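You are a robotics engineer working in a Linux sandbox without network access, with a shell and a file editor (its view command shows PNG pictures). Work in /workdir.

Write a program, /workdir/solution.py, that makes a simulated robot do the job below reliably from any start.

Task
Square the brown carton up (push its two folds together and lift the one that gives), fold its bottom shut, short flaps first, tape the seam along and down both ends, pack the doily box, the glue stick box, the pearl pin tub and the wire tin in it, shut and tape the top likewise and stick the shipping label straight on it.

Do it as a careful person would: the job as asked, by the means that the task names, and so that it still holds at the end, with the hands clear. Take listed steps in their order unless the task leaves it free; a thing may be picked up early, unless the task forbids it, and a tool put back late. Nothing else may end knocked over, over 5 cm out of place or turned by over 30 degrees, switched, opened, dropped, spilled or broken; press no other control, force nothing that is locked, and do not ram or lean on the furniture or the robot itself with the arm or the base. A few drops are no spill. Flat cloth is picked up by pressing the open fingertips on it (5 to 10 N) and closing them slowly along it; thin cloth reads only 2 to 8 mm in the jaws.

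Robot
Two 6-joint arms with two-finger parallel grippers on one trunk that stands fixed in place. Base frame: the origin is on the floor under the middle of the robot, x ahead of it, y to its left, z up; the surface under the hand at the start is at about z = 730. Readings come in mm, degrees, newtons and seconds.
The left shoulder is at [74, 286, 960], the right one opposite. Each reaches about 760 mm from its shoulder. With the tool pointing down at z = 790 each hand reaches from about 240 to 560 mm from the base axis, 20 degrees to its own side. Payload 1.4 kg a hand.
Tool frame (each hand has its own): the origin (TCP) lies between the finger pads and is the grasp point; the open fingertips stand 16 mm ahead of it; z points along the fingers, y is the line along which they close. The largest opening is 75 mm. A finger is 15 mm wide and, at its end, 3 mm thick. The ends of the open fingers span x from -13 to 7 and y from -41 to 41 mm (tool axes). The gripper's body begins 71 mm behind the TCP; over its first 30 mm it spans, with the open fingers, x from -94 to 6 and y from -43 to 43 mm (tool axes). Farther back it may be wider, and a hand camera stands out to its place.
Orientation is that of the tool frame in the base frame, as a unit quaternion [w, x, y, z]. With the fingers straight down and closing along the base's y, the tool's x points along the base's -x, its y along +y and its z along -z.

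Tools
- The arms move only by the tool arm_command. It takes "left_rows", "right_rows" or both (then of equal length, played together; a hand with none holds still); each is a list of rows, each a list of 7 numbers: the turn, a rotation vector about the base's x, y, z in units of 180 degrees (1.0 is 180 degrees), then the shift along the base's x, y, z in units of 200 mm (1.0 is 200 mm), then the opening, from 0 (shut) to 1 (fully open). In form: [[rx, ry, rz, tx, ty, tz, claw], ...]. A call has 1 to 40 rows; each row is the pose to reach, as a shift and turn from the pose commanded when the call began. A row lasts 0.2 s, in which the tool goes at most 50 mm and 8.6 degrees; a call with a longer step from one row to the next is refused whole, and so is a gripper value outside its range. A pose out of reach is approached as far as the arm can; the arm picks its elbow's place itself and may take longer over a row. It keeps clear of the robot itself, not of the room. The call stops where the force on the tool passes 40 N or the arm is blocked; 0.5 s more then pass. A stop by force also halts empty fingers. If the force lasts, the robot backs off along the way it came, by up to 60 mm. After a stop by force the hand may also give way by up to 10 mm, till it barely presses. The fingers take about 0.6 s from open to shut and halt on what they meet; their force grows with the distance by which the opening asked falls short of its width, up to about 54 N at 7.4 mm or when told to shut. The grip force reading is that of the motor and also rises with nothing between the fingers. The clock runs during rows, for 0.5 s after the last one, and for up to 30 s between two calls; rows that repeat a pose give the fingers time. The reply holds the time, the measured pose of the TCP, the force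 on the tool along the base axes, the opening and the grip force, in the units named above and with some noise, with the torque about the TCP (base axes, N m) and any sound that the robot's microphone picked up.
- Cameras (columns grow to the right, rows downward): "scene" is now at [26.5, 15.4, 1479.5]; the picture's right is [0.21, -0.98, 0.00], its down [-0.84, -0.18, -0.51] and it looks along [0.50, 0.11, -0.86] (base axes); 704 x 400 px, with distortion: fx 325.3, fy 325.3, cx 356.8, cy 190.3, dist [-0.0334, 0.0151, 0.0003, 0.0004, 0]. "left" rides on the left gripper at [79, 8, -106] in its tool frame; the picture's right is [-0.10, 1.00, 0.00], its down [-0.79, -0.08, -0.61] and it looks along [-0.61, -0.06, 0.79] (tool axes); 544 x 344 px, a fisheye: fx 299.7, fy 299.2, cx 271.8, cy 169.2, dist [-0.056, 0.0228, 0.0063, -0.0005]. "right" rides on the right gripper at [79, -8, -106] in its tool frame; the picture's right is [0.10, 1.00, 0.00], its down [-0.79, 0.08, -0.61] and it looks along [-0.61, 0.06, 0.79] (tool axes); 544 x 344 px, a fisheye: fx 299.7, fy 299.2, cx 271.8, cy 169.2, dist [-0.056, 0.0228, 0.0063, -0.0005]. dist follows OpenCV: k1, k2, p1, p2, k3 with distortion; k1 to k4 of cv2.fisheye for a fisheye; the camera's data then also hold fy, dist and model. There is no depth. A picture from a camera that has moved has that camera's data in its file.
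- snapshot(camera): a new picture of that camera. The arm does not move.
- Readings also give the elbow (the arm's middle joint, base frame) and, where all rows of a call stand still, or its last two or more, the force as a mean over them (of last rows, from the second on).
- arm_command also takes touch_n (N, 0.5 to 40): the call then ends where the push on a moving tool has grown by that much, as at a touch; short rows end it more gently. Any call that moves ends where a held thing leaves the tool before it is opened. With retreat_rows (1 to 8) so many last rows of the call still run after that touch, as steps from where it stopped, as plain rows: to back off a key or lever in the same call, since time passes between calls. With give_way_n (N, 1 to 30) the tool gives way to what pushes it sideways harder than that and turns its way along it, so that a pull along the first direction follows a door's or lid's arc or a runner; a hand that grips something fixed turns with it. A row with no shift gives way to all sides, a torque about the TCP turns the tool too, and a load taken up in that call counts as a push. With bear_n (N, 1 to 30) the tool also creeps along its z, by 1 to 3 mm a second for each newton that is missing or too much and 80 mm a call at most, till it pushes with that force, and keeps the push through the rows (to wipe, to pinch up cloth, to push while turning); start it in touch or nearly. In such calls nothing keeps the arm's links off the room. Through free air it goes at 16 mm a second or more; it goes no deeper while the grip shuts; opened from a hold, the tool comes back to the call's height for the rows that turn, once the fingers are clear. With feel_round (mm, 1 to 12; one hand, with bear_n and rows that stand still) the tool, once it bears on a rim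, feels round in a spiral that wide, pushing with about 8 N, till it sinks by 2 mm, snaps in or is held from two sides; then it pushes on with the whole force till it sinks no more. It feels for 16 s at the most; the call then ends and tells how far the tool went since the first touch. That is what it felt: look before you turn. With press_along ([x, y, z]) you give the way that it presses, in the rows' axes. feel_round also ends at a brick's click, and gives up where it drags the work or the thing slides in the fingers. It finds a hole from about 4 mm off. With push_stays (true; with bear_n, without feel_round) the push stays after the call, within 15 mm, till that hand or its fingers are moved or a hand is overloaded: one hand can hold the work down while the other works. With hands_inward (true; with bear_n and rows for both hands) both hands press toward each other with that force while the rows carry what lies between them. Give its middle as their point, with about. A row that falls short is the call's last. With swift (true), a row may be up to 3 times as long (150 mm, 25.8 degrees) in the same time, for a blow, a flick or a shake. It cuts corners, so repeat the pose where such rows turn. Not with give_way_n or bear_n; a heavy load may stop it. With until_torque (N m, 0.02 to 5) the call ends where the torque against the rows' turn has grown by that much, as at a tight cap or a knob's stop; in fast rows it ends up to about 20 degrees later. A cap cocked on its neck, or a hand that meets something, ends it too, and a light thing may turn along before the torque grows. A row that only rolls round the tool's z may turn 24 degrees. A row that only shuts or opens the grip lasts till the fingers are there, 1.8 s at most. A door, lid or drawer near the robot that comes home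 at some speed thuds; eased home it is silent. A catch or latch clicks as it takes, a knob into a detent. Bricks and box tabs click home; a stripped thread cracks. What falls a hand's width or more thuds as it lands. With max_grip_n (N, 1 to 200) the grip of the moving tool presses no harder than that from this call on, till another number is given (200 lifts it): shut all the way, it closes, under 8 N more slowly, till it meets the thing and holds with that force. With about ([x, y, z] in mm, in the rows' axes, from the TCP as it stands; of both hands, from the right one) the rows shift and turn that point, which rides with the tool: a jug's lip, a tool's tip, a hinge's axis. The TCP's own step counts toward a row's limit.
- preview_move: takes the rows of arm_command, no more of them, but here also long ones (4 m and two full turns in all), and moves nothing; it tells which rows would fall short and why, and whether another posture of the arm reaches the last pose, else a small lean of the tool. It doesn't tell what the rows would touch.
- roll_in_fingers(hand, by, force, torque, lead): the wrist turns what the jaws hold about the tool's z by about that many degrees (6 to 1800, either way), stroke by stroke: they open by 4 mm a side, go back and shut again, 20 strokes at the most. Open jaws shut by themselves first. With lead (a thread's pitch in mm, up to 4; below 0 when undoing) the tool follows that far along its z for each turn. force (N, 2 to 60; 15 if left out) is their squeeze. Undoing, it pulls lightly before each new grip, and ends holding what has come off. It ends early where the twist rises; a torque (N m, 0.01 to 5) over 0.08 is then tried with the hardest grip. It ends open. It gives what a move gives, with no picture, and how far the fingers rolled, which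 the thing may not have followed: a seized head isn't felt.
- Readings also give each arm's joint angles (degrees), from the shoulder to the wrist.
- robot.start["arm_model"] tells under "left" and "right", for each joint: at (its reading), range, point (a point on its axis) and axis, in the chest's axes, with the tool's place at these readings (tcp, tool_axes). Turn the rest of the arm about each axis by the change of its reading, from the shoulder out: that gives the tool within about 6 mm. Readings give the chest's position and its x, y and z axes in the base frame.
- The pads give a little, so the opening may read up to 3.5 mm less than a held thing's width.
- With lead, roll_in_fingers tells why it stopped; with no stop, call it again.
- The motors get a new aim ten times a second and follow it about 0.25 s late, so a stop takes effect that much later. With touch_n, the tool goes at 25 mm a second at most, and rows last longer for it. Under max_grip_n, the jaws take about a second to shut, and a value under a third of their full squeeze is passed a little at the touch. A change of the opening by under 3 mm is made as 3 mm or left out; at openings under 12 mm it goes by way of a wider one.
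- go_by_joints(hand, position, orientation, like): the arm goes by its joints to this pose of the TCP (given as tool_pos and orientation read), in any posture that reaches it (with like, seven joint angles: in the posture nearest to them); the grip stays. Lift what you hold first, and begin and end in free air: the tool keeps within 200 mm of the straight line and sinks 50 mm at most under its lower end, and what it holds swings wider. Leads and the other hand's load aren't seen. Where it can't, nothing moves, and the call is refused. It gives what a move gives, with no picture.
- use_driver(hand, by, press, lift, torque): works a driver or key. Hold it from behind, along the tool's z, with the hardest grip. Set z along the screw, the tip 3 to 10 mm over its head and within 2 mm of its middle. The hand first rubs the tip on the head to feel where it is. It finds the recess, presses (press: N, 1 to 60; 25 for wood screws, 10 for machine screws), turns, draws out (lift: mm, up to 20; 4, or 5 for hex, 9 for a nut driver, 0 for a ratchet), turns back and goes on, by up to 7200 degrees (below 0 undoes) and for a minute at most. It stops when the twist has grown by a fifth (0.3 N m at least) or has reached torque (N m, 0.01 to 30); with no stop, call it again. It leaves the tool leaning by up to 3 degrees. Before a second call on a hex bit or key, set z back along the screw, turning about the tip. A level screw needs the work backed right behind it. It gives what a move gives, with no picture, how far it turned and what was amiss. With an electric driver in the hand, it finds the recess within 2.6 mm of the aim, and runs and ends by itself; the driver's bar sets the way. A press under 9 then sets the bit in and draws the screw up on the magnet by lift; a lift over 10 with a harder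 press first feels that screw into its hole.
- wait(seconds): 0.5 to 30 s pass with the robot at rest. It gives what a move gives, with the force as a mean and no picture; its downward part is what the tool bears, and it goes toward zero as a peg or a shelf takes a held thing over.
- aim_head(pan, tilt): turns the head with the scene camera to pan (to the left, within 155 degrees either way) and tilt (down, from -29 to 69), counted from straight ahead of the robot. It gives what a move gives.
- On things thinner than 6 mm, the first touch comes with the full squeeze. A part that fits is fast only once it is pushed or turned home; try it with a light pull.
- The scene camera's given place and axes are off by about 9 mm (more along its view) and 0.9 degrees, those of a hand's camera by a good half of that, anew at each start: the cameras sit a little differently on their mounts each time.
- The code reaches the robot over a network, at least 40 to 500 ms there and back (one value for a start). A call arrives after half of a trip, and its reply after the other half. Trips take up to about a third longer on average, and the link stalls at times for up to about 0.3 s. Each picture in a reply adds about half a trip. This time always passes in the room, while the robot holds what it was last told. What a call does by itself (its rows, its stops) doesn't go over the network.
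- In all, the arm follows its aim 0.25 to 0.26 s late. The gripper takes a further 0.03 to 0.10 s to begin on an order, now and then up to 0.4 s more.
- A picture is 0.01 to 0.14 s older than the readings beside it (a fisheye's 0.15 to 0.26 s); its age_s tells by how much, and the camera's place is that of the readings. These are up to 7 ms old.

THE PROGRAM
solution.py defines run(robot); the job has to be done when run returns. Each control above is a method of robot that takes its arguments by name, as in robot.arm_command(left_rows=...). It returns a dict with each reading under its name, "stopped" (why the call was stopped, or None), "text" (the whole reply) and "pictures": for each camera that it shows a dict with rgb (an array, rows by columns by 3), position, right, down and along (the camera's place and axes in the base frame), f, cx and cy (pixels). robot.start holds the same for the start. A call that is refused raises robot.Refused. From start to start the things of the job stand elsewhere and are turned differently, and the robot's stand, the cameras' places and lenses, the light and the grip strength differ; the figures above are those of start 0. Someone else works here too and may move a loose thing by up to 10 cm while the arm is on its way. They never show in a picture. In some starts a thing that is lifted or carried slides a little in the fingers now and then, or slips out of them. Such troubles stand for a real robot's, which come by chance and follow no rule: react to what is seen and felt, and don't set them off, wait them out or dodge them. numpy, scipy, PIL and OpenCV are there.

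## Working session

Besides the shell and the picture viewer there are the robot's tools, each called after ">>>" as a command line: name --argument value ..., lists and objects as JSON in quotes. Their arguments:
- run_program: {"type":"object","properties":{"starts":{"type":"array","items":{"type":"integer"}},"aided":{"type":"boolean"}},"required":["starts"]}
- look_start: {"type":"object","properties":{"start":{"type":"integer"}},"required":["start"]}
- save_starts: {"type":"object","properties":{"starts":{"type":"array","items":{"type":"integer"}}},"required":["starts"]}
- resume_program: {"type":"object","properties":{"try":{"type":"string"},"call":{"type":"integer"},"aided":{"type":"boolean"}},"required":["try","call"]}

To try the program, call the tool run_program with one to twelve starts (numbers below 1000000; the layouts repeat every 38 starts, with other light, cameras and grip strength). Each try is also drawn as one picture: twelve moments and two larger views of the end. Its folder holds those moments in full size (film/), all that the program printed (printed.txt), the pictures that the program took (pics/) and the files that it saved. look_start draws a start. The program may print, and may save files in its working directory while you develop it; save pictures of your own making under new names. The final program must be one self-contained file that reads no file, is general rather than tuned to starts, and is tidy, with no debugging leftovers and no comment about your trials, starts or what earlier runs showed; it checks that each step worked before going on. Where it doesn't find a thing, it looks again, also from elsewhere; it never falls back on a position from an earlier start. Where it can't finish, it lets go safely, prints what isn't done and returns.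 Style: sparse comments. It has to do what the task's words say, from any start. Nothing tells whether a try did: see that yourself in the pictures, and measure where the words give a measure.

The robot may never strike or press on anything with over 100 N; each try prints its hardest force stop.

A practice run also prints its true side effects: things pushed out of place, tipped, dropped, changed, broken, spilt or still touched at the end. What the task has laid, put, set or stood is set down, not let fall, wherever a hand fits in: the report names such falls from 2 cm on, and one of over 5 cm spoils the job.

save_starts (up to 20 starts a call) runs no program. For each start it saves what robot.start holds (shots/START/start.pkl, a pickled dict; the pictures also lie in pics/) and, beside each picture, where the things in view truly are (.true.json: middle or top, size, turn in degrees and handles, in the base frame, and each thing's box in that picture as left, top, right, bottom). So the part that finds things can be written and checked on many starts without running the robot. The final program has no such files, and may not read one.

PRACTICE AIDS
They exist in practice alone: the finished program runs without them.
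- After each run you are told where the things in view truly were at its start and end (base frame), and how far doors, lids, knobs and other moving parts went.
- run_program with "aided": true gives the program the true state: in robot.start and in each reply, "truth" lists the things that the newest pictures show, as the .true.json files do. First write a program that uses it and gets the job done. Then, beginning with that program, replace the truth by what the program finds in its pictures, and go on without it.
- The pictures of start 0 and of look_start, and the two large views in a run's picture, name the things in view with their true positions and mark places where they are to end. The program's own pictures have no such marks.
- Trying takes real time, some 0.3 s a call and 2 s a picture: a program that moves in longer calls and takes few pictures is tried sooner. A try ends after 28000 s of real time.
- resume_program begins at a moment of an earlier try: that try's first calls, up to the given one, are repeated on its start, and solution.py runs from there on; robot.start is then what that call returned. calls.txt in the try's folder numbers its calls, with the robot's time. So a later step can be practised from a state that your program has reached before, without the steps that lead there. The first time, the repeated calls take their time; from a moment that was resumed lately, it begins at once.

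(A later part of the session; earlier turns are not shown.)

```bash
cd /workdir/dev; cat shapes.py eyes.py
```

```text
from vision import *
from scipy.ndimage import binary_fill_holes, map_coordinates

CELL = 4.0
GRID = np.stack(np.meshgrid(np.arange(60, 960, CELL), np.arange(-720, 640, CELL), [TABLE], indexing='ij'), -1)[:, :, 0]


def block(x, y, length, width, low, high):
    edge = np.linspace(-0.5, 0.5, 5)
    ring = [(a, b) for a in edge for b in edge if max(abs(a), abs(b)) == 0.5]
    return np.array([(x + a * length, y + b * width, z) for a, b in ring for z in (low, high)])


def drum(x, y, radius, low, high):
    return np.array([vec(x, y, z) + heading(a) * radius for a in range(0, 360, 15) for z in (low, high)])


# The convex coloured parts of each thing, in its own frame.
PARTS = {DOILIES: [('pink', block(0, 0, 105, 54, 0, 32))], GLUE: [('purple', block(0, 0, 108, 40, 0, 22))],
         TUB: [('teal', drum(0, 0, 26, 27, 35))], TIN: [('yellow', drum(0, 0, 25.5, 0, 26))],
         GUN: [('teal', drum(36.5, 10, 36.5, 55, 55)), ('teal', block(-90, -17, 127, 20, 11, 47))],
         LABEL: [('white', block(0, 0, 76, 114, 75, 75))] * 2 + [('black', block(0, 26, 110, 108, 75, 75))],
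         FLAT: [('card', block(70, 0, 347, 232, 0, 7))]}


def placed(name, x):
    T, at = turn(Z, x[2]).T, vec(x[0], x[1], TABLE)
    return [(colour, at + pts @ T) for colour, pts in PARTS[name]]


def climb(score, x, steps, finest):
    x, scale = np.array(x, float), 1.0
    best = score(x)
    while scale > finest:
        moved = False
        for step in np.diag(steps)[np.flatnonzero(steps)] * scale:
            for sign in (1, -1):
                while (value := score(x + sign * step)) > best + 1e-3:
                    x, best, moved = x + sign * step, value, True
        scale /= 1 if moved else 2
    return x


def table_tint(cams):
    """The colour of the bare table in one camera's pictures."""
    tints = []
    for cam in cams:
        px = np.stack(np.meshgrid(*(np.arange(0, n, 3) for n in cam.rgb.shape[1::-1])), -1)
        tint = chroma(cv2.blur(cam.rgb, (3, 3)))[::3, ::3]
        good = (cam.rays(px)[..., 2] < -0.2) & (np.abs(cam.on_plane(px, TABLE)[..., :2] - (450, -50)) < (220, 400)).all(2)
        tints.append(tint[good & (cam.rgb[::3, ::3].mean(2) > 85) & (np.abs(tint).max(2) < 0.3)])
    tint = np.vstack(tints)
    warmth = tint[:, 0] - tint[:, 1]
    return np.median(tint[warmth < np.percentile(warmth, 10) + 0.08], 0)


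def cells(points):
    """The map's row and column of each point."""
    index = np.rint((points[..., :2] - GRID[0, 0, :2]) / CELL).astype(int)
    return tuple(np.moveaxis(np.clip(index, 0, np.array(GRID.shape[:2]) - 1), -1, 0))


def room_in(mask):
    """For each cell of a map, how far it lies inside the mask."""
    return cv2.distanceTransform(np.pad(mask, 1).astype(np.uint8), cv2.DIST_L2, 5)[1:-1, 1:-1] * CELL


class View:
    """The colours in a picture, counted from the table's, for laying outlines over them."""

    def __init__(self, cam, reference):
        self.cam = cam
        self.tint = (chroma(cam.rgb) - reference).astype(np.float32)
        self.light = cam.rgb.mean(2, dtype=np.float32)
        soft = cv2.blur(self.tint, (3, 3))
        self.table = (soft[..., 0] - soft[..., 1] < 0.12) & (np.linalg.norm(soft, axis=2) < 0.2) & (self.light > 70)
        self.level = float(np.median(self.light[self.table])) if self.table.sum() > 500 else 180.0
        self.table &= (self.light > self.level / 2) & (self.light < 249)
        self.dark = (self.light < self.level * 0.55) & (np.linalg.norm(soft, axis=2) < 0.36)
        self.shares, self.sums = {}, {}
        cam.warmth = (self.tint[..., 0] - self.tint[..., 1]) / 0.78

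    def share(self, colour):
        """How much of each pixel has this colour; print on it counts with it."""
        if colour not in self.shares:
            if colour in ('white', 'black'):
                share = np.clip((self.light / self.level - 0.6) / 0.5, 0, 1) * (np.linalg.norm(self.tint, axis=2) < 0.4)
                share = 1 - share if colour == 'black' else share
            else:
                value, floor = self.measure(colour)
                peak = np.maximum(cv2.dilate(cv2.blur(value, (2, 2)), np.ones((5, 5))), floor)
                share = np.clip(value / peak * 1.5 - 0.25, 0, 1)
            if colour != 'black':
                solid = (share > 0.5).astype(np.uint8)
                solid = solid if colour == 'white' else cv2.morphologyEx(solid, cv2.MORPH_CLOSE, np.ones((3, 3)))
                solid = solid if colour == 'white' else binary_fill_holes(solid).astype(np.uint8)
                share = np.maximum(share, cv2.erode(solid, np.ones((3, 3))))
            self.shares[colour] = share.astype(np.float32)
        return self.shares[colour]

    def measure(self, colour):
        """A value that is high on this colour, and the least that a clear patch of it has."""
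        red, blue = self.tint[..., 0], self.tint[..., 1]
        lit = np.clip(self.light / 25 - 1, 0, 1)
        if colour == 'teal':
            return -red * lit, 0.3
        if colour == 'paper':
            return np.clip(0.62 - red + blue, 0, 0.3) * ~self.dark * (self.light > 0.8 * self.level), 0.3
        magenta = np.maximum(0.8 * red + 0.6 * blue, 0) * lit
        warm = np.maximum(0.5 * red - 0.87 * blue, 0) * lit
        weight = (magenta if colour in ('pink', 'purple') else warm) ** 4
        core = cv2.blur(self.tint * weight[..., None], (5, 5)) / (cv2.blur(weight, (5, 5)) + 1e-9)[..., None]
        if colour in ('pink', 'purple'):
            hue = np.degrees(np.arctan2(core[..., 1] + 0.1, core[..., 0] - 0.08))
            low, high = (-8, 33) if colour == 'pink' else (33, 80)
            return magenta * (low < hue) * (hue < high), 0.2
        hue, strength = np.degrees(np.arctan2(core[..., 1], core[..., 0])), np.linalg.norm(core, axis=2)
        yellow = (-95 < hue) & (hue < -68) & (strength > 0.5)
        if colour == 'yellow':
            return warm * yellow, 0.6
        brown = warm * (-85 < hue) * (hue < -38) * ~yellow * ~self.dark
        return (np.maximum(brown - 0.55, 0), 0.22) if colour == 'tape' else (np.minimum(brown, 0.5), 0.46)

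    def inside(self, colour, pts):
        """Within the outline of a convex body: pixels of that colour, pixels that are surely not, and all."""
        if colour not in self.sums:
            share = self.share(colour)
            bare = cv2.dilate(self.table.astype(np.uint8), np.ones((5, 5))) > 0
            against = (1 - share) * np.where(bare | (colour in ('white', 'black')), 1, np.where(self.dark, 0.05, 0.3))
            self.sums[colour] = [np.cumsum(np.pad(a, 1), 1) for a in (share, against)]
        hull = cv2.convexHull(self.cam.project(pts).astype(np.float32))[:, 0].astype(float)
        hull = np.vstack([hull, hull[:1]])
        along = np.r_[0, np.cumsum(np.linalg.norm(np.diff(hull, axis=0), axis=1))]
        at = np.union1d(along, np.linspace(0, along[-1], int(min(along[-1] / 1.5, 600)) + 2))
        x, y = (np.interp(at, along, hull[:, k]) for k in (0, 1))
        dy, x, y = np.diff(y), (x[1:] + x[:-1]) / 2, (y[1:] + y[:-1]) / 2
        return vec(*(map_coordinates(a, [y + 1, x + 0.5], order=1, mode='nearest') @ dy for a in self.sums[colour]), x @ dy)

    def cover(self, parts):
        return sum(self.inside(colour, pts) for colour, pts in parts)

    def match(self, model, starts, steps, cost=lambda x: 0.0):
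        """The x that puts the parts model(x) best on their colours."""
        def score(x):
            right, wrong, _ = self.cover(model(x))
            return right - wrong - cost(x)

        rough = [climb(score, x, steps, 0.4) for x in starts]
        return climb(score, max(rough, key=score), np.array(steps) / 4, 0.1)

    def blobs(self, colour, height, least=25):
        """The patches of a colour: their place at this height and their pixel count."""
        count, _, stats, middles = cv2.connectedComponentsWithStats((self.share(colour) > 0.5).astype(np.uint8))
        return [(self.cam.on_plane(middles[k], TABLE + height), stats[k, 4]) for k in range(1, count)
                if stats[k, 4] >= least and self.cam.rays(middles[k])[2] < -0.1]

    def plan(self, picture, height=0.0):
        """The picture as a map of the plane at this height."""
        px = self.cam.project(GRID + Z * height).astype(np.float32)
        ahead = (GRID + Z * height - self.cam.p) @ self.cam.R[:, 2] > 30
        return cv2.remap(picture.astype(np.float32), px[..., 0], px[..., 1], cv2.INTER_LINEAR) * ahead

    def label_starts(self, allowed):
        """Where a white patch of the label's size has black on three sides."""
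        white = self.plan(self.share('white'), 75)
        near = GRID[:45, :45] - GRID[22, 22] + Z * TABLE
        best = []
        for yaw in range(-180, 0, 10):
            feeder, label = (gaps(near, part[None]) for part in prisms(LABEL, 0 * Z, yaw))
            paper, rim = label < -2, (label > 4) & (feeder < -4)
            fit = cv2.filter2D(white, -1, paper / paper.sum() - rim / rim.sum()) * allowed(GRID)
            best.append((fit.max(), *GRID.reshape(-1, 3)[fit.argmax(), :2], yaw))
        return [max(best)[1:]]

    def worth(self, name, x):
        """From 0 to 1: how well the picture shows the thing at this place."""
        parts = placed(name, x)
        right, wrong, area = self.cover(parts[:1] if name == LABEL else parts)
        if name == LABEL:
            black, _, top = self.inside(*parts[2])
            return right / area * min(1, black / top / 0.36)
        return (right + (area - right - wrong) / 4) / area

    def refine(self, name, starts):
        return self.match(lambda x: placed(name, x), starts, (6, 6, 0 if name in ROUND else 6))

    def locate(self, name, allowed):
        """The likeliest place (x, y, yaw) of a thing on the table, after its worth."""
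        if name == LABEL:
            x = self.refine(name, self.label_starts(allowed))
            return self.worth(name, x), x
        colour, pts = PARTS[name][0]
        middle = pts.mean(0)
        turns = (0,) if name in ROUND else range(0, 360, 40) if name == GUN else range(-160, 0, 45)
        found = [(0.0, np.zeros(3))]
        for at, count in self.blobs(colour, middle[2]):
            starts = [vec(*(at - turn(Z, yaw) @ middle)[:2], yaw) for yaw in turns]
            if allowed(at) and 0.25 < count / self.inside(*placed(name, starts[0])[0])[2] < 1.9:
                x = self.refine(name, starts)
                explained = min(1, self.inside(*placed(name, x)[0])[0] / count * 1.15)
                found.append((self.worth(name, x) * explained ** 2, x))
        worth, x = max(found, key=lambda f: f[0])
        if name == FLAT and wrap(x[2]) > 0:
            x = x + vec(*(heading(x[2]) * WIDTH)[:2], 180)
        return worth, vec(*x[:2], wrap(x[2]))
from shapes import *

HOME = {'left': (vec(280, 410, 1000), down(0, 15)), 'right': (vec(270, -440, 1000), down(0, 15))}
AHEAD = (0, 60)
ARM_SPREAD = vec(1.2, 0.6, 1, 3, 2, 2, 9, 9, 4, 0.5, 0.5, 1)
LENS_SPREAD = {'scene': vec(9, 9, 12, 0.9, 0.9, 0.9), 'left': vec(5, 5, 6, 0.5, 0.5, 0.5), 'right': vec(5, 5, 6, 0.5, 0.5, 0.5)}
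POSTURES = {
    'left': ((350, 140, 890, 20, -25, -40), (260, -90, 870, 10, 10, -45), (250, -90, 950, -5, 5, -20),
             (300, 90, 850, -60, 30, 0), (370, -120, 850, -80, 50, -10), (380, 140, 870, -80, 25, -15),
             (410, 30, 870, -85, -20, 40), (380, 20, 860, -65, 55, 30)),
    'right': ((360, -110, 850, 35, 55, 25), (330, -210, 880, 30, 10, 25), (260, 150, 920, -45, 35, 45),
              (280, 20, 920, -20, -15, 40), (250, -30, 970, -40, -15, 5), (260, -230, 940, -45, 15, 45),
              (400, -50, 860, -30, 50, 0), (300, -250, 940, 40, 0, -45))}
OPEN, SPRUNG, SHUT = (0, 0, 0, 0), (90, 90, 50, 50), (90, 90, 90, 90)


def place(x):
    return vec(x[0], x[1], TABLE), float(x[2])


def apart(a, b, period=360):
    """Between two places: the distance and the turn."""
    return vec(np.linalg.norm((a[0] - b[0])[:2]), abs(wrap(a[1] - b[1], period)))


class Eyes:
    def __init__(self, rig):
        self.rig = rig
        self.head = None
        self.tints = {}
        self.places = {}
        self.bare = self.extent = np.ones(GRID.shape[:2], bool)

    def view(self, name):
        cam = self.rig.snap(name)
        if name not in self.tints:
            self.tints[name] = table_tint([cam])
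        return View(cam, self.tints[name])

    def look(self, way=AHEAD):
        if way != self.head:
            self.head = way
            self.rig.state = self.rig.robot.aim_head(pan=float(way[0]), tilt=float(way[1]))
        return self.view('scene')

    def on_table(self, points):
        return room_in(~self.extent)[cells(points)] < 25

    def blocks(self, *but):
        return np.vstack([prisms(name, *at) for name, at in self.places.items() if name not in but])

    def map_table(self, view):
        """Finds where the table is bare, how far it extends and where the poster stands on it."""
        bare = cv2.morphologyEx((view.plan(view.table) > 0.5).astype(np.uint8), cv2.MORPH_OPEN, np.ones((3, 3)))
        _, patch = cv2.connectedComponents(bare)
        middle = np.bincount(patch[(np.abs(GRID[..., :2] - (450, -50)) < (170, 350)).all(2) & (bare > 0)])
        self.bare = np.isin(patch, np.flatnonzero(middle > 150))
        hull = cv2.convexHull(cv2.findNonZero(self.bare.astype(np.uint8)))
        self.extent = cv2.fillConvexPoly(np.zeros_like(bare), hull, 1) > 0
        pale = view.plan((view.light > 0.8 * view.level) & ~view.table & (np.linalg.norm(view.tint, axis=2) < 0.36)) > 0.5
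        pale = cv2.morphologyEx((pale & (room_in(self.extent) > 8)).astype(np.uint8), cv2.MORPH_OPEN, np.ones((3, 3)))
        count, patch, stats, _ = cv2.connectedComponentsWithStats(pale)
        if count > 1 and stats[1:, 4].max() * CELL ** 2 > 15000:
            pts = GRID[patch == 1 + stats[1:, 4].argmax()]
            yaw = wrap(cv2.minAreaRect(pts[:, :2].astype(np.float32))[2], 90)
            u, v = axes(yaw)
            foot = pts[pts @ u < (pts @ u).min() + 40]
            self.places[POSTER] = u * (foot @ u).min() + v * ((foot @ v).min() + (foot @ v).max()) / 2 + Z * TABLE, yaw

    def note(self, view, name):
        """Looks for a thing in a picture and keeps its place."""
        worth, x = view.locate(name, self.on_table)
        if worth > (0.5 if name == GUN else 0.62):
            self.places[name] = place(x)
            return True
        return False

    def survey(self, names):
        view = self.look()
        self.map_table(view)
        for name in names:
            if not self.note(view, name):
                self.find(name)

    def find(self, name):
        """With the head first, then with the hands' cameras from above."""
        for way in (AHEAD, (30, 55), (-30, 55)):
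            if self.note(self.look(way), name):
                return self.places[name]
        for h, side in (('left', 1), ('right', -1))[::1 if name in (DOILIES, GLUE, LABEL) else -1]:
            for x, y, yaw, pitch in ((420, 280, 0, 5), (470, 130, -20, 0), (330, 300, 0, -25)):
                self.rig.follow({h: [(*self.rig.eased(h, vec(x, y * side, 1030), down(yaw * side, pitch)), 75)]}, step=45)
                if found := self.note(self.view(h), name):
                    break
            self.rig.follow({h: [HOME[h]]}, step=45)
            if found:
                return self.places[name]
        raise Stuck(f"the {name} can't be found")

    def confirm(self, h, name, trust=0.6):
        """Checks with a hand's camera that a thing is still at its place, and corrects that a little."""
        view = self.view(h)
        c, yaw = self.places[name]
        x = view.refine(name, [vec(*c[:2], yaw)])
        right, wrong, area = view.cover(placed(name, x)[:2 if name == LABEL else None])
        shift, turned = apart(place(x), (c, yaw))
        if right < 0.12 * area or wrong > 0.3 * right or shift > 16 or turned > 10:
            raise Upset(f'the {name} has moved')
        self.places[name] = place(vec(*c[:2], yaw) * (1 - trust) + x * trust)
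        return self.places[name]

    def calibrate(self):
        """Pictures of the flat carton from many postures tell where the hands and cameras truly are."""
        rig = self.rig
        c, yaw = self.find(FLAT)
        cams = [self.look(way).cam for way in ((-25, 55), (20, 66), AHEAD)]
        shift = np.clip(c + 70 * heading(yaw) - (380, -80, TABLE), (-30, -70, 0), (50, 60, 0))
        for h in HANDS:
            own = []
            for posture in POSTURES[h]:
                rig.move(h, *rig.eased(h, posture[:3] + shift, down(*posture[3:]), 4), 75, step=45, spin=8)
                own.append(rig.snap(h))
            rig.follow({h: [HOME[h]]}, step=45, spin=8)
            self.tints[h] = table_tint(own)
            cams += [View(cam, self.tints[h]).cam for cam in own]
        if max(apart(self.find(FLAT), (c, yaw))) > 4:
            raise Upset('the carton has moved')
        self.solve(cams, c, yaw)

    def solve(self, cams, c, yaw):
        rig = self.rig
        names = ('scene', *HANDS)
        spread = np.concatenate([vec(30, 30, 10), *(LENS_SPREAD[n] for n in names), ARM_SPREAD, ARM_SPREAD])

        def split(x):
            return dict(zip(names, x[3:21].reshape(3, 6))), dict(zip(HANDS, x[21:].reshape(2, 12)))

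        def model(x):
            lens, arm = split(x)
            return (lying(c + vec(*x[:2], 0), yaw + x[2], 2.1),
                    [rig.viewpoint(cam, lens[cam.name], arm.get(cam.name)) for cam in cams])

        x, share = fit(cams, model, np.zeros(45), lambda x: x / spread, (80, 55, 35, 20, 12, 6, 3, 3))
        if share < 0.25:
            raise Upset("the pictures of the carton don't agree")
        rig.lens_error, arm = split(x)
        for h in HANDS:
            rig.kin[h].error = arm[h]
            rig.aim[h] = rig.kin[h].true(*rig.order[h])
        return x, share

    def carton(self, shape, guesses, loose=(), view=None):
        """Fits shape(c, yaw, skew, further values) to the head's picture.

        guesses: (c, yaw, skew) to begin from; loose: the further values as they are expected.
        Returns c, yaw, skew, these values and how well the outline agrees (0 to 1).
        """
        view = view or self.look()

        def model(x):
            return [('card', corners(shape(*place(x), x[3], *([x[4:]] if len(loose) else []))))]

        def cost(x):
            return np.sum((x[4:] - loose) ** 2) / 60 + 50 * max(0, 2 - x[3])

        starts = [vec(*c[:2], yaw, skew, *loose) for c, yaw, skew in guesses]
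        x = view.match(model, starts, (8, 8, 5, 6) + (0,) * len(loose), cost)
        if len(loose):
            x = view.match(model, [x], (2, 2, 1, 2) + (8,) * len(loose), cost)
        pts = model(x)[0][1]
        right, wrong, area = view.inside('card', pts)
        middle = pts.mean(0)
        spill = view.inside('card', middle + (pts - middle) * 1.15)[0] - right
        there = right > 0.25 * area and self.on_table(middle)
        return *place(x), x[3], x[4:], 1 - (wrong + spill) / (0.2 * area) if there else 0.0

    def expect(self, shape, c, yaw, skew, slack=12):
        """Checks, with the hands already near, that the carton is still at its place."""
        view = self.look()
        x = view.match(lambda x: [('card', corners(shape(*place(x), skew)))], [vec(*c[:2], yaw)], (6, 6, 3),
                       lambda x: 2 * np.hypot(*(x[:2] - c[:2])) + 2 * abs(x[2] - yaw))
        if (apart(place(x), (c, yaw)) > vec(slack, slack / 1.5)).any():
            raise Upset('the carton has moved')
        return x
```

```bash
cd /workdir/dev; cat job.py
```

```text
from eyes import *

SIDE = {'left': -1, 'right': 1}
SQUARING = vec(380, -20, TABLE), -88.0
# Where the carton stands for its bottom, halfway through its turn, for packing and for its top.
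BENCH, HALFWAY, PACKING, FINISH = (vec(x, y, TABLE) for x, y in ((405, -56), (436, -30), (355, 0), (436, -52)))
YAW = -45.0


def fold_poses(c, yaw, gap):
    """Fingertips at the flat carton's two folds."""
    u = heading(yaw)
    return {'left': (c - u * (LENGTH / 2 + 11 + gap), down(yaw + 90, 0, -35)),
            'right': (c + u * (LENGTH / 2 + WIDTH + 11 + gap), down(yaw + 90, 0, 30))}


def clamp_poses(middle, yaw, swing, gap):
    """Fingertips on the end walls: the hands' poses and the tips' places."""
    u = heading(yaw)
    T = turn(u, swing)
    R = {'left': T @ turn(u, -50) @ down(yaw + 90, 0, -30), 'right': T @ down(yaw, -8)}
    tip = {h: middle + u * SIDE[h] * (LENGTH / 2 + BOARD + gap) for h in HANDS}
    return {h: (tip[h] - R[h] @ corner, R[h], tip[h]) for h, corner in (('left', vec(0, -3, 16)), ('right', vec(7, 0, 16)))}


def under(poses, height):
    """Prisms under those parts of the hands that come lower than this."""
    balls = hand_balls(10)
    return np.array([(x, y, 0, 2 * r, 2 * r, r, 99) for p, R, *_ in poses
                     for (x, y, z), r in zip(p + balls[:, :3] @ R.T, balls[:, 3]) if z - r < TABLE + height + 8]).reshape(-1, 7)


def squaring_zone(c, yaw, height):
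    return np.vstack([prisms(FLAT, c, yaw), under([(p + Z * 16, R) for p, R in fold_poses(c, yaw, 24).values()], height)])


def turning_zone():
    v = heading(YAW + 90)
    return np.vstack([prisms(CARTON, c, YAW) for c in (BENCH, HALFWAY + v * 5, HALFWAY - v * 40, PACKING, FINISH)])


class Hands:
    def __init__(self, rig, eyes):
        self.rig, self.eyes = rig, eyes

    def press(self, h, p, R, force, at=None):
        return self.rig.kin[h].pressing(p, R, force, at)

    def touch_down(self, h, depth=45):
        """Lowers a hand until it touches; returns the TCP's place there."""
        self.rig.shift(h, -Z * depth, step=4, touch_n=6)
        return self.rig.pose(h)[0]

    def bear(self, h, force):
        """Raises or lowers a hand that rests on something till it presses about so hard; returns by how much."""
        total = 0.0
        for _ in range(6):
            self.rig.wait(0.5)
            step = float(np.clip((self.rig.force(h)[2] - force) / 3.5, -3, 4))
            if abs(step) < 0.8:
                break
            self.rig.shift(h, Z * step)
            total += step
        return total

    def home(self, *hands):
        rig = self.rig
        paths = {}
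        for h in hands or HANDS:
            p, R = rig.aim[h]
            if np.linalg.norm(p - HOME[h][0]) > 5:
                paths[h] = [rig.eased(h, p + Z * max(0, 1000 - p[2]), R), HOME[h]]
        if paths:
            rig.follow(paths, step=45, spin=8)

    def arrive(self, goals, above=55):
        self.rig.follow({h: [(*self.rig.eased(h, p + Z * above, R), jaws), (p + Z * 25, R), (p, R)]
                         for h, (p, R, jaws) in goals.items()})


class Folder(Hands):
    def slide_flat(self, c, yaw, goal, goal_yaw):
        rig = self.rig
        R = {h: down((yaw + goal_yaw) / 4 + 45, 0, SIDE[h] * 20) for h in HANDS}
        along = {'left': -45, 'right': 185}
        u, v = axes(yaw)
        across = {h: float(np.clip((300 - (c + u * along[h])[0]) / v[0], 10, 90)) for h in HANDS}

        def spot(h, t):
            u, v = axes(yaw + (goal_yaw - yaw) * t)
            return c + (goal - c) * t + u * along[h] + v * across[h]

        rig.follow({h: [(*rig.eased(h, spot(h, 0) + Z * 150, R[h]), 0), (spot(h, 0) + Z * 48, R[h])] for h in HANDS}, step=40)
        self.eyes.expect(lying, c, yaw, 2, 20)
        z = {h: self.touch_down(h)[2] - TABLE for h in HANDS}
        paths = {h: [] for h in HANDS}
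        for t in [0, 0, *np.linspace(0, 1, 14), 1]:
            for h in HANDS:
                way = spot(h, 1) - spot(h, 0)
                drag = 2.5 * min(1, t * 4) * way / max(15, np.linalg.norm(way))
                paths[h].append(self.press(h, spot(h, t) + Z * z[h], R[h], drag - Z * 5))
        rig.follow(paths)
        rig.follow({h: [(rig.pose(h)[0] + Z * dz, R[h]) for dz in (0, 30)] for h in HANDS})

    def square_up(self, c, yaw):
        """Pushes the folds together, and the one that rises over till the carton stays square."""
        rig = self.rig
        u = heading(yaw)
        R = {h: pose[1] for h, pose in fold_poses(c, yaw, 0).items()}
        jaws = {'left': 0, 'right': 10}

        def beside(h, gap, up):
            return fold_poses(c, yaw, gap)[h][0] + Z * up

        rig.follow({h: [(*rig.eased(h, beside(h, 24, 110), R[h]), jaws[h]), (beside(h, 24, 38), R[h])] for h in HANDS}, step=40)
        self.eyes.expect(lying, c, yaw, 2)
        z = {h: self.touch_down(h)[2] - TABLE for h in HANDS}
        rig.follow({h: [self.press(h, beside(h, gap, z[h]), R[h], -u * SIDE[h] * push - Z * 2.5)
                        for gap, push in ((24, 0), (16, 2), (0, 4), (0, 7), (0, 9))] for h in HANDS}, step=6)
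        a, b = (rig.pose(h)[0] for h in HANDS)
        hinge = b - WIDTH * tilted(u, Z, 2)

        def arc(plan):
            push = [f * tilted(u, Z, 0.6 * (t - 2)) for t, f in plan]
            rig.follow({'left': [self.press('left', a, R['left'], u * np.dot(f, u) - Z * 2.5) for f in push],
                        'right': [self.press('right', hinge + WIDTH * tilted(u, Z, t), R['right'], -f)
                                  for (t, _), f in zip(plan, push)]})

        arc([(2, 13), (3, 16), (5, 17), (8, 17), (12, 17), (16, 16), (20, 15), (25, 14), (30, 12), (35, 11), (40, 10)])
        if np.dot(rig.pose('right')[0] - rig.pose('left')[0] - (b - a), u) > -15:
            raise Upset("the carton's fold didn't rise")
        arc([(t, np.interp(t, (40, 60, 90), (10, 7, 5))) for t in range(45, 91, 5)])
        hinge += u * np.dot(rig.pose('left')[0] - a, u)
        a = rig.pose('left')[0]
        rig.follow({'left': [(a - u * back + Z * up, R['left']) for back, up in ((12, 8), (35, 80), (170, 200))]})
        rig.follow({'right': [self.press('right', hinge + WIDTH * tilted(u, Z, t), R['right'], -Z * 3) for t in range(94, 135, 4)]})
        rig.wait(1)
        rig.follow({'right': [(hinge + WIDTH * tilted(u, Z, t) + 4 * tilted(u, Z, t - 90), R['right']) for t in range(130, 79, -5)]})
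        rig.shift('right', Z * 60 + u * 30)

    def stand_up(self, c, yaw, level, goal, check):
        """Lifts the lying carton by its near upper flap and stands it on its far end, with the upper hinges at this level."""
        rig = self.rig
        start = c + heading(yaw + 90) * (level - HEIGHT / 2)
        end = goal - heading(YAW + 90) * (WIDTH / 2 + BOARD)

        def hold(tilt, slack=0, lift=0, back=0):
            u, v = axes(np.interp(tilt, (30, 85), (yaw, YAW)))
            edge = start + (end - start) * np.interp(tilt, (28, 65), (0, 1)) + Z * lift
            T = turn(u, -tilt)
            p = edge + T @ (-v * (level + 41) + Z * (WIDTH + 1.5 * BOARD) - u * 15)
            z = -T @ tilted(-v, Z, slack)
            R = frame(tilted(z, u, 24 if level == TALL else 44), np.cross(u, z))
            return p - R[:, 2] * back, R

        p, R = hold(0, 30, 0, 75)
        rig.follow({'left': [(p + Z * 60, R, 75), (p, R)]})
        check()
        rig.move('left', *hold(0, 30))
        rig.follow({'left': [(*hold(30 * k, 30 - 30 * k), 75 - 75 * k) for k in np.linspace(0, 1, 9)]}, max_grip_n=30)
        rig.grip('left', 0, 30)
        rig.follow({'left': [hold(t, 0, np.interp(t, (30, 35, 60, 90), (15, 25, 40, 50))) for t in range(30, 91, 5)]},
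                   step=20, spin=5, carrying=True)
        self.touch_down('left', 70)
        rig.grip('left', 50)
        rig.shift('left', Z * 55 - heading(YAW) * 30)

    def fold(self, h, hinge, inward, posture, last, holder, long=False, twist=0.0):
        """Pushes a flap round its hinge with a fingertip; posture(tip, deg) gives the hand's pose for that."""
        rig = self.rig
        lag = 0.0
        held, was = rig.aim[holder], rig.pose(holder)[0]
        for stage in ((-15, -5, 3, 10, 16, 22, 28), (35, 45), (*range(55, last, 12), last)):
            paths = {h: [], holder: []}
            for deg in stage:
                if long:
                    tip = inward * 49 * math.sin(math.radians(deg)) + Z * np.interp(deg, (25, 45, 60, 90), (48, 37, 27, 1))
                else:
                    tip = np.interp(deg, (0, 65, 120), (52, 51, 48)) * tilted(Z, inward, deg)
                strength = np.interp(deg, (-5, 25, 60), (0, 9, 8) if long else (0, 6, 5))
                force = strength * tilted(inward, -Z, min(deg + (0 if long else 15), 90))
                p, R, jaws = posture(hinge + tip - 2 * tilted(inward, -Z, deg), deg)
                paths[h].append((*self.press(h, p + inward * lag * np.interp(deg, (45, 90), (1, 0.3)), R, force), jaws))
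                turned = turn(Z, np.interp(deg, (3, 22), (0, twist))) @ held[1]
                paths[holder].append(self.press(holder, held[0], turned, -force * [1, 1, 0], p))
            rig.follow(paths, step=12)
            lag += np.dot(p - rig.pose(h)[0] + rig.pose(holder)[0] - was, inward)
            trace('fold', h, long, deg, round(lag), rig.pose(holder)[0] - was, rig.force(h))

    def shut(self, c, yaw, skew, level):
        """Folds the four upper flaps, whose long hinges are at this level, short flaps first."""
        rig = self.rig
        u, v = axes(yaw)
        short = {h: c + Z * (level - BOARD) + u * SIDE[h] * (LENGTH + BOARD) / 2 for h in HANDS}
        R = down(yaw + 90, 25, 6)

        def astride_end(inward, up, jaws):
            return short['right'] - u * inward + Z * up - R[:, 2] * 16 - R[:, 1] * jaws / 2, R, jaws

        # The right short flap is creased against its wall, so that it stays down by itself.
        first = {'right': astride_end(-28, 46, 70), 'left': (short['left'] + 45 * tilted(Z, -u, 6), down(yaw + skew, 20, -6), 70)}
        rig.follow({h: [(*rig.eased(h, p + Z * 70, turned), jaws)] for h, (p, turned, jaws) in first.items()}, step=40)
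        self.eyes.expect(lambda *at: upright(*at, level, OPEN), c, yaw, skew)
        self.arrive(first)
        rig.grip('left', 0)
        self.fold('right', short['right'], -u, lambda tip, deg: (tip - R[:, 2] * 16 + u * 38, R, 70), 110, 'left', twist=90 - skew)
        rig.follow({'right': [astride_end(36, -32, 50), astride_end(26, -38, 34), astride_end(16, -38, 18)]}, step=6, max_grip_n=200)
        rig.wait(1.5)
        rig.follow({'right': [astride_end(*k) for k in ((26, -38, 36), (38, -28, 56), (44, -8, 70), (44, 25, 70), (30, 95, 70))]}, step=14)
        self.arrive({'right': (c + Z * (level + 45) - v * (WIDTH + BOARD) / 2 + u * 62, down(yaw, 15), 70)})
        rig.grip('right', 0)
        rig.grip('left', 40)
        rig.rise('left', 55)

        # The left hand straddles the far long flap: one finger folds the short flap, the other will back the carton.
        def astride_side(tip, deg):
            R = down(yaw, np.interp(deg, (30, 80), (35, 12)))
            return tip - R[:, 2] * 16 - R[:, 0] * np.interp(deg, (30, 80), (-8, 4)) + v * 50, R, 62

        self.arrive({'left': astride_side(short['left'] - u * 25 + Z * 48, 0)})
        self.fold('left', short['left'], u, astride_side, 92, 'right')
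        rig.grip('right', 40)
        rig.rise('right', 60)

        along = float(np.clip(np.dot(rig.pose('left')[0] - c, u), -65, -30))
        near, far = (c + Z * level + v * side * (WIDTH + BOARD) / 2 + u * along for side in (-1, 1))

        def corner(tip, deg):
            R = down(yaw, 0, 45)
            return tip - R[:, 2] * 16 - R[:, 1] * 36, R, 72

        rig.move('right', *corner(near - v * 45 + u * 80 + Z * 115, 0))
        self.arrive({'right': corner(near - v * 32 + Z * 48, 0)}, 30)
        self.fold('right', near, v, corner, 90, 'left', long=True)
        rig.move('right', *self.press('right', *rig.pose('right'), -Z * 12 + v))
        far = far + v * np.clip(np.dot(rig.pose('left')[0] - far, v) + 29, 0, 25)
        trace('far', np.dot(far - c, v) - (WIDTH + BOARD) / 2)

        def closed(tip, deg):
            R = down(yaw, 40)
            return tip - R[:, 2] * 16 - R[:, 0] * 4 - v * 2, R, 0

        p, held = rig.pose('left')
        rig.follow({'left': [(p, held), (p + Z * 25, down(yaw, 20)), (p + Z * 55, down(yaw, 35)),
                             (far + Z * 105 + v * 10, down(yaw, 45), 62),
                             closed(far + v * 38 + Z * 90, 0), closed(far + v * 34 + Z * 48, 0)]}, step=20)
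        self.fold('left', far, -v, closed, 90, 'right', long=True)
        rig.wait(2)
        rig.follow({'left': [closed(far - v * back + Z * up, 0) for back, up in ((40, 25), (20, 55), (-10, 120))],
                    'right': [corner(near + v * back + Z * up, 0) for back, up in ((40, 25), (20, 55), (-10, 120))]}, step=14)

    def carry(self, way, check):
        """Clamps the end walls between both hands and leads them along a way of (middle, yaw, swing)."""
        rig = self.rig

        def clamp(at, gap=0.0, push=0.0, up=0.0):
            poses = clamp_poses(at[0] + Z * up, *at[1:], gap)
            return {h: (*self.press(h, p, R, -heading(at[1]) * SIDE[h] * push, tip), 0) for h, (p, R, tip) in poses.items()}

        def go(*poses, **options):
            rig.follow({h: [p[h] for p in poses] for h in HANDS}, **options)

        def clear(at, up):
            return {h: (*rig.eased(h, *pose[:2]), pose[2]) for h, pose in clamp(at, 26, 0, up).items()}

        first, last = way[0], way[-1]
        go(clear(first, 170), step=40)
        check()
        go(clear(first, 70), clamp(first, 18), step=35)
        go(clamp(first, 0, 2.5), clamp(first, 0, 9), step=6)
        go(*(clamp(at, 0, 9) for at in way), step=12, spin=5)
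        go(clamp(last, 0, 4), clamp(last), clamp(last, 20), step=8)
        go(clear(last, 70), clear(last, 170), step=35)

    def slide(self, c, yaw, goal, height, check):
        """Pushes the carton over the table, clamped at this height."""
        def swing(at):
            return np.interp(at[0], (300, 400), (12, 35))

        way = [(c + (goal - c) * t + Z * height, yaw + (YAW - yaw) * t) for t in np.linspace(0, 1, 9)]
        self.carry([(at, way_yaw, swing(at)) for at, way_yaw in way], check)

    def tip(self, c, yaw, check):
        """A quarter turn away from the robot: most of it in the air, the rest over the carton's lower edge."""
        # The axis lies nearer than the centre of mass, so that the weight helps.
        nearer, before = 42, 105
        after, v = WIDTH / 2 + BOARD + nearer, heading(YAW + 90)
        reach, goal = math.hypot(before, after), HALFWAY - v * 20
        start, end = c - heading(yaw + 90) * nearer, goal - v * after * 0.4
        way = [(start + (end - start) * t + Z * np.interp(t, (0, 0.1, 0.5), (before, before + 25, reach + 8)),
                yaw + (YAW - yaw) * t, 70 - 64 * t) for t in np.linspace(0, 1, 11)]
        way += [(goal - v * after * back + Z * up, YAW, 6)
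                for back, up in ((0.33, 0.94 * reach), (0.16, 0.85 * reach), (0, after + 4), (0, after - 5))]
        self.carry(way, check)
```

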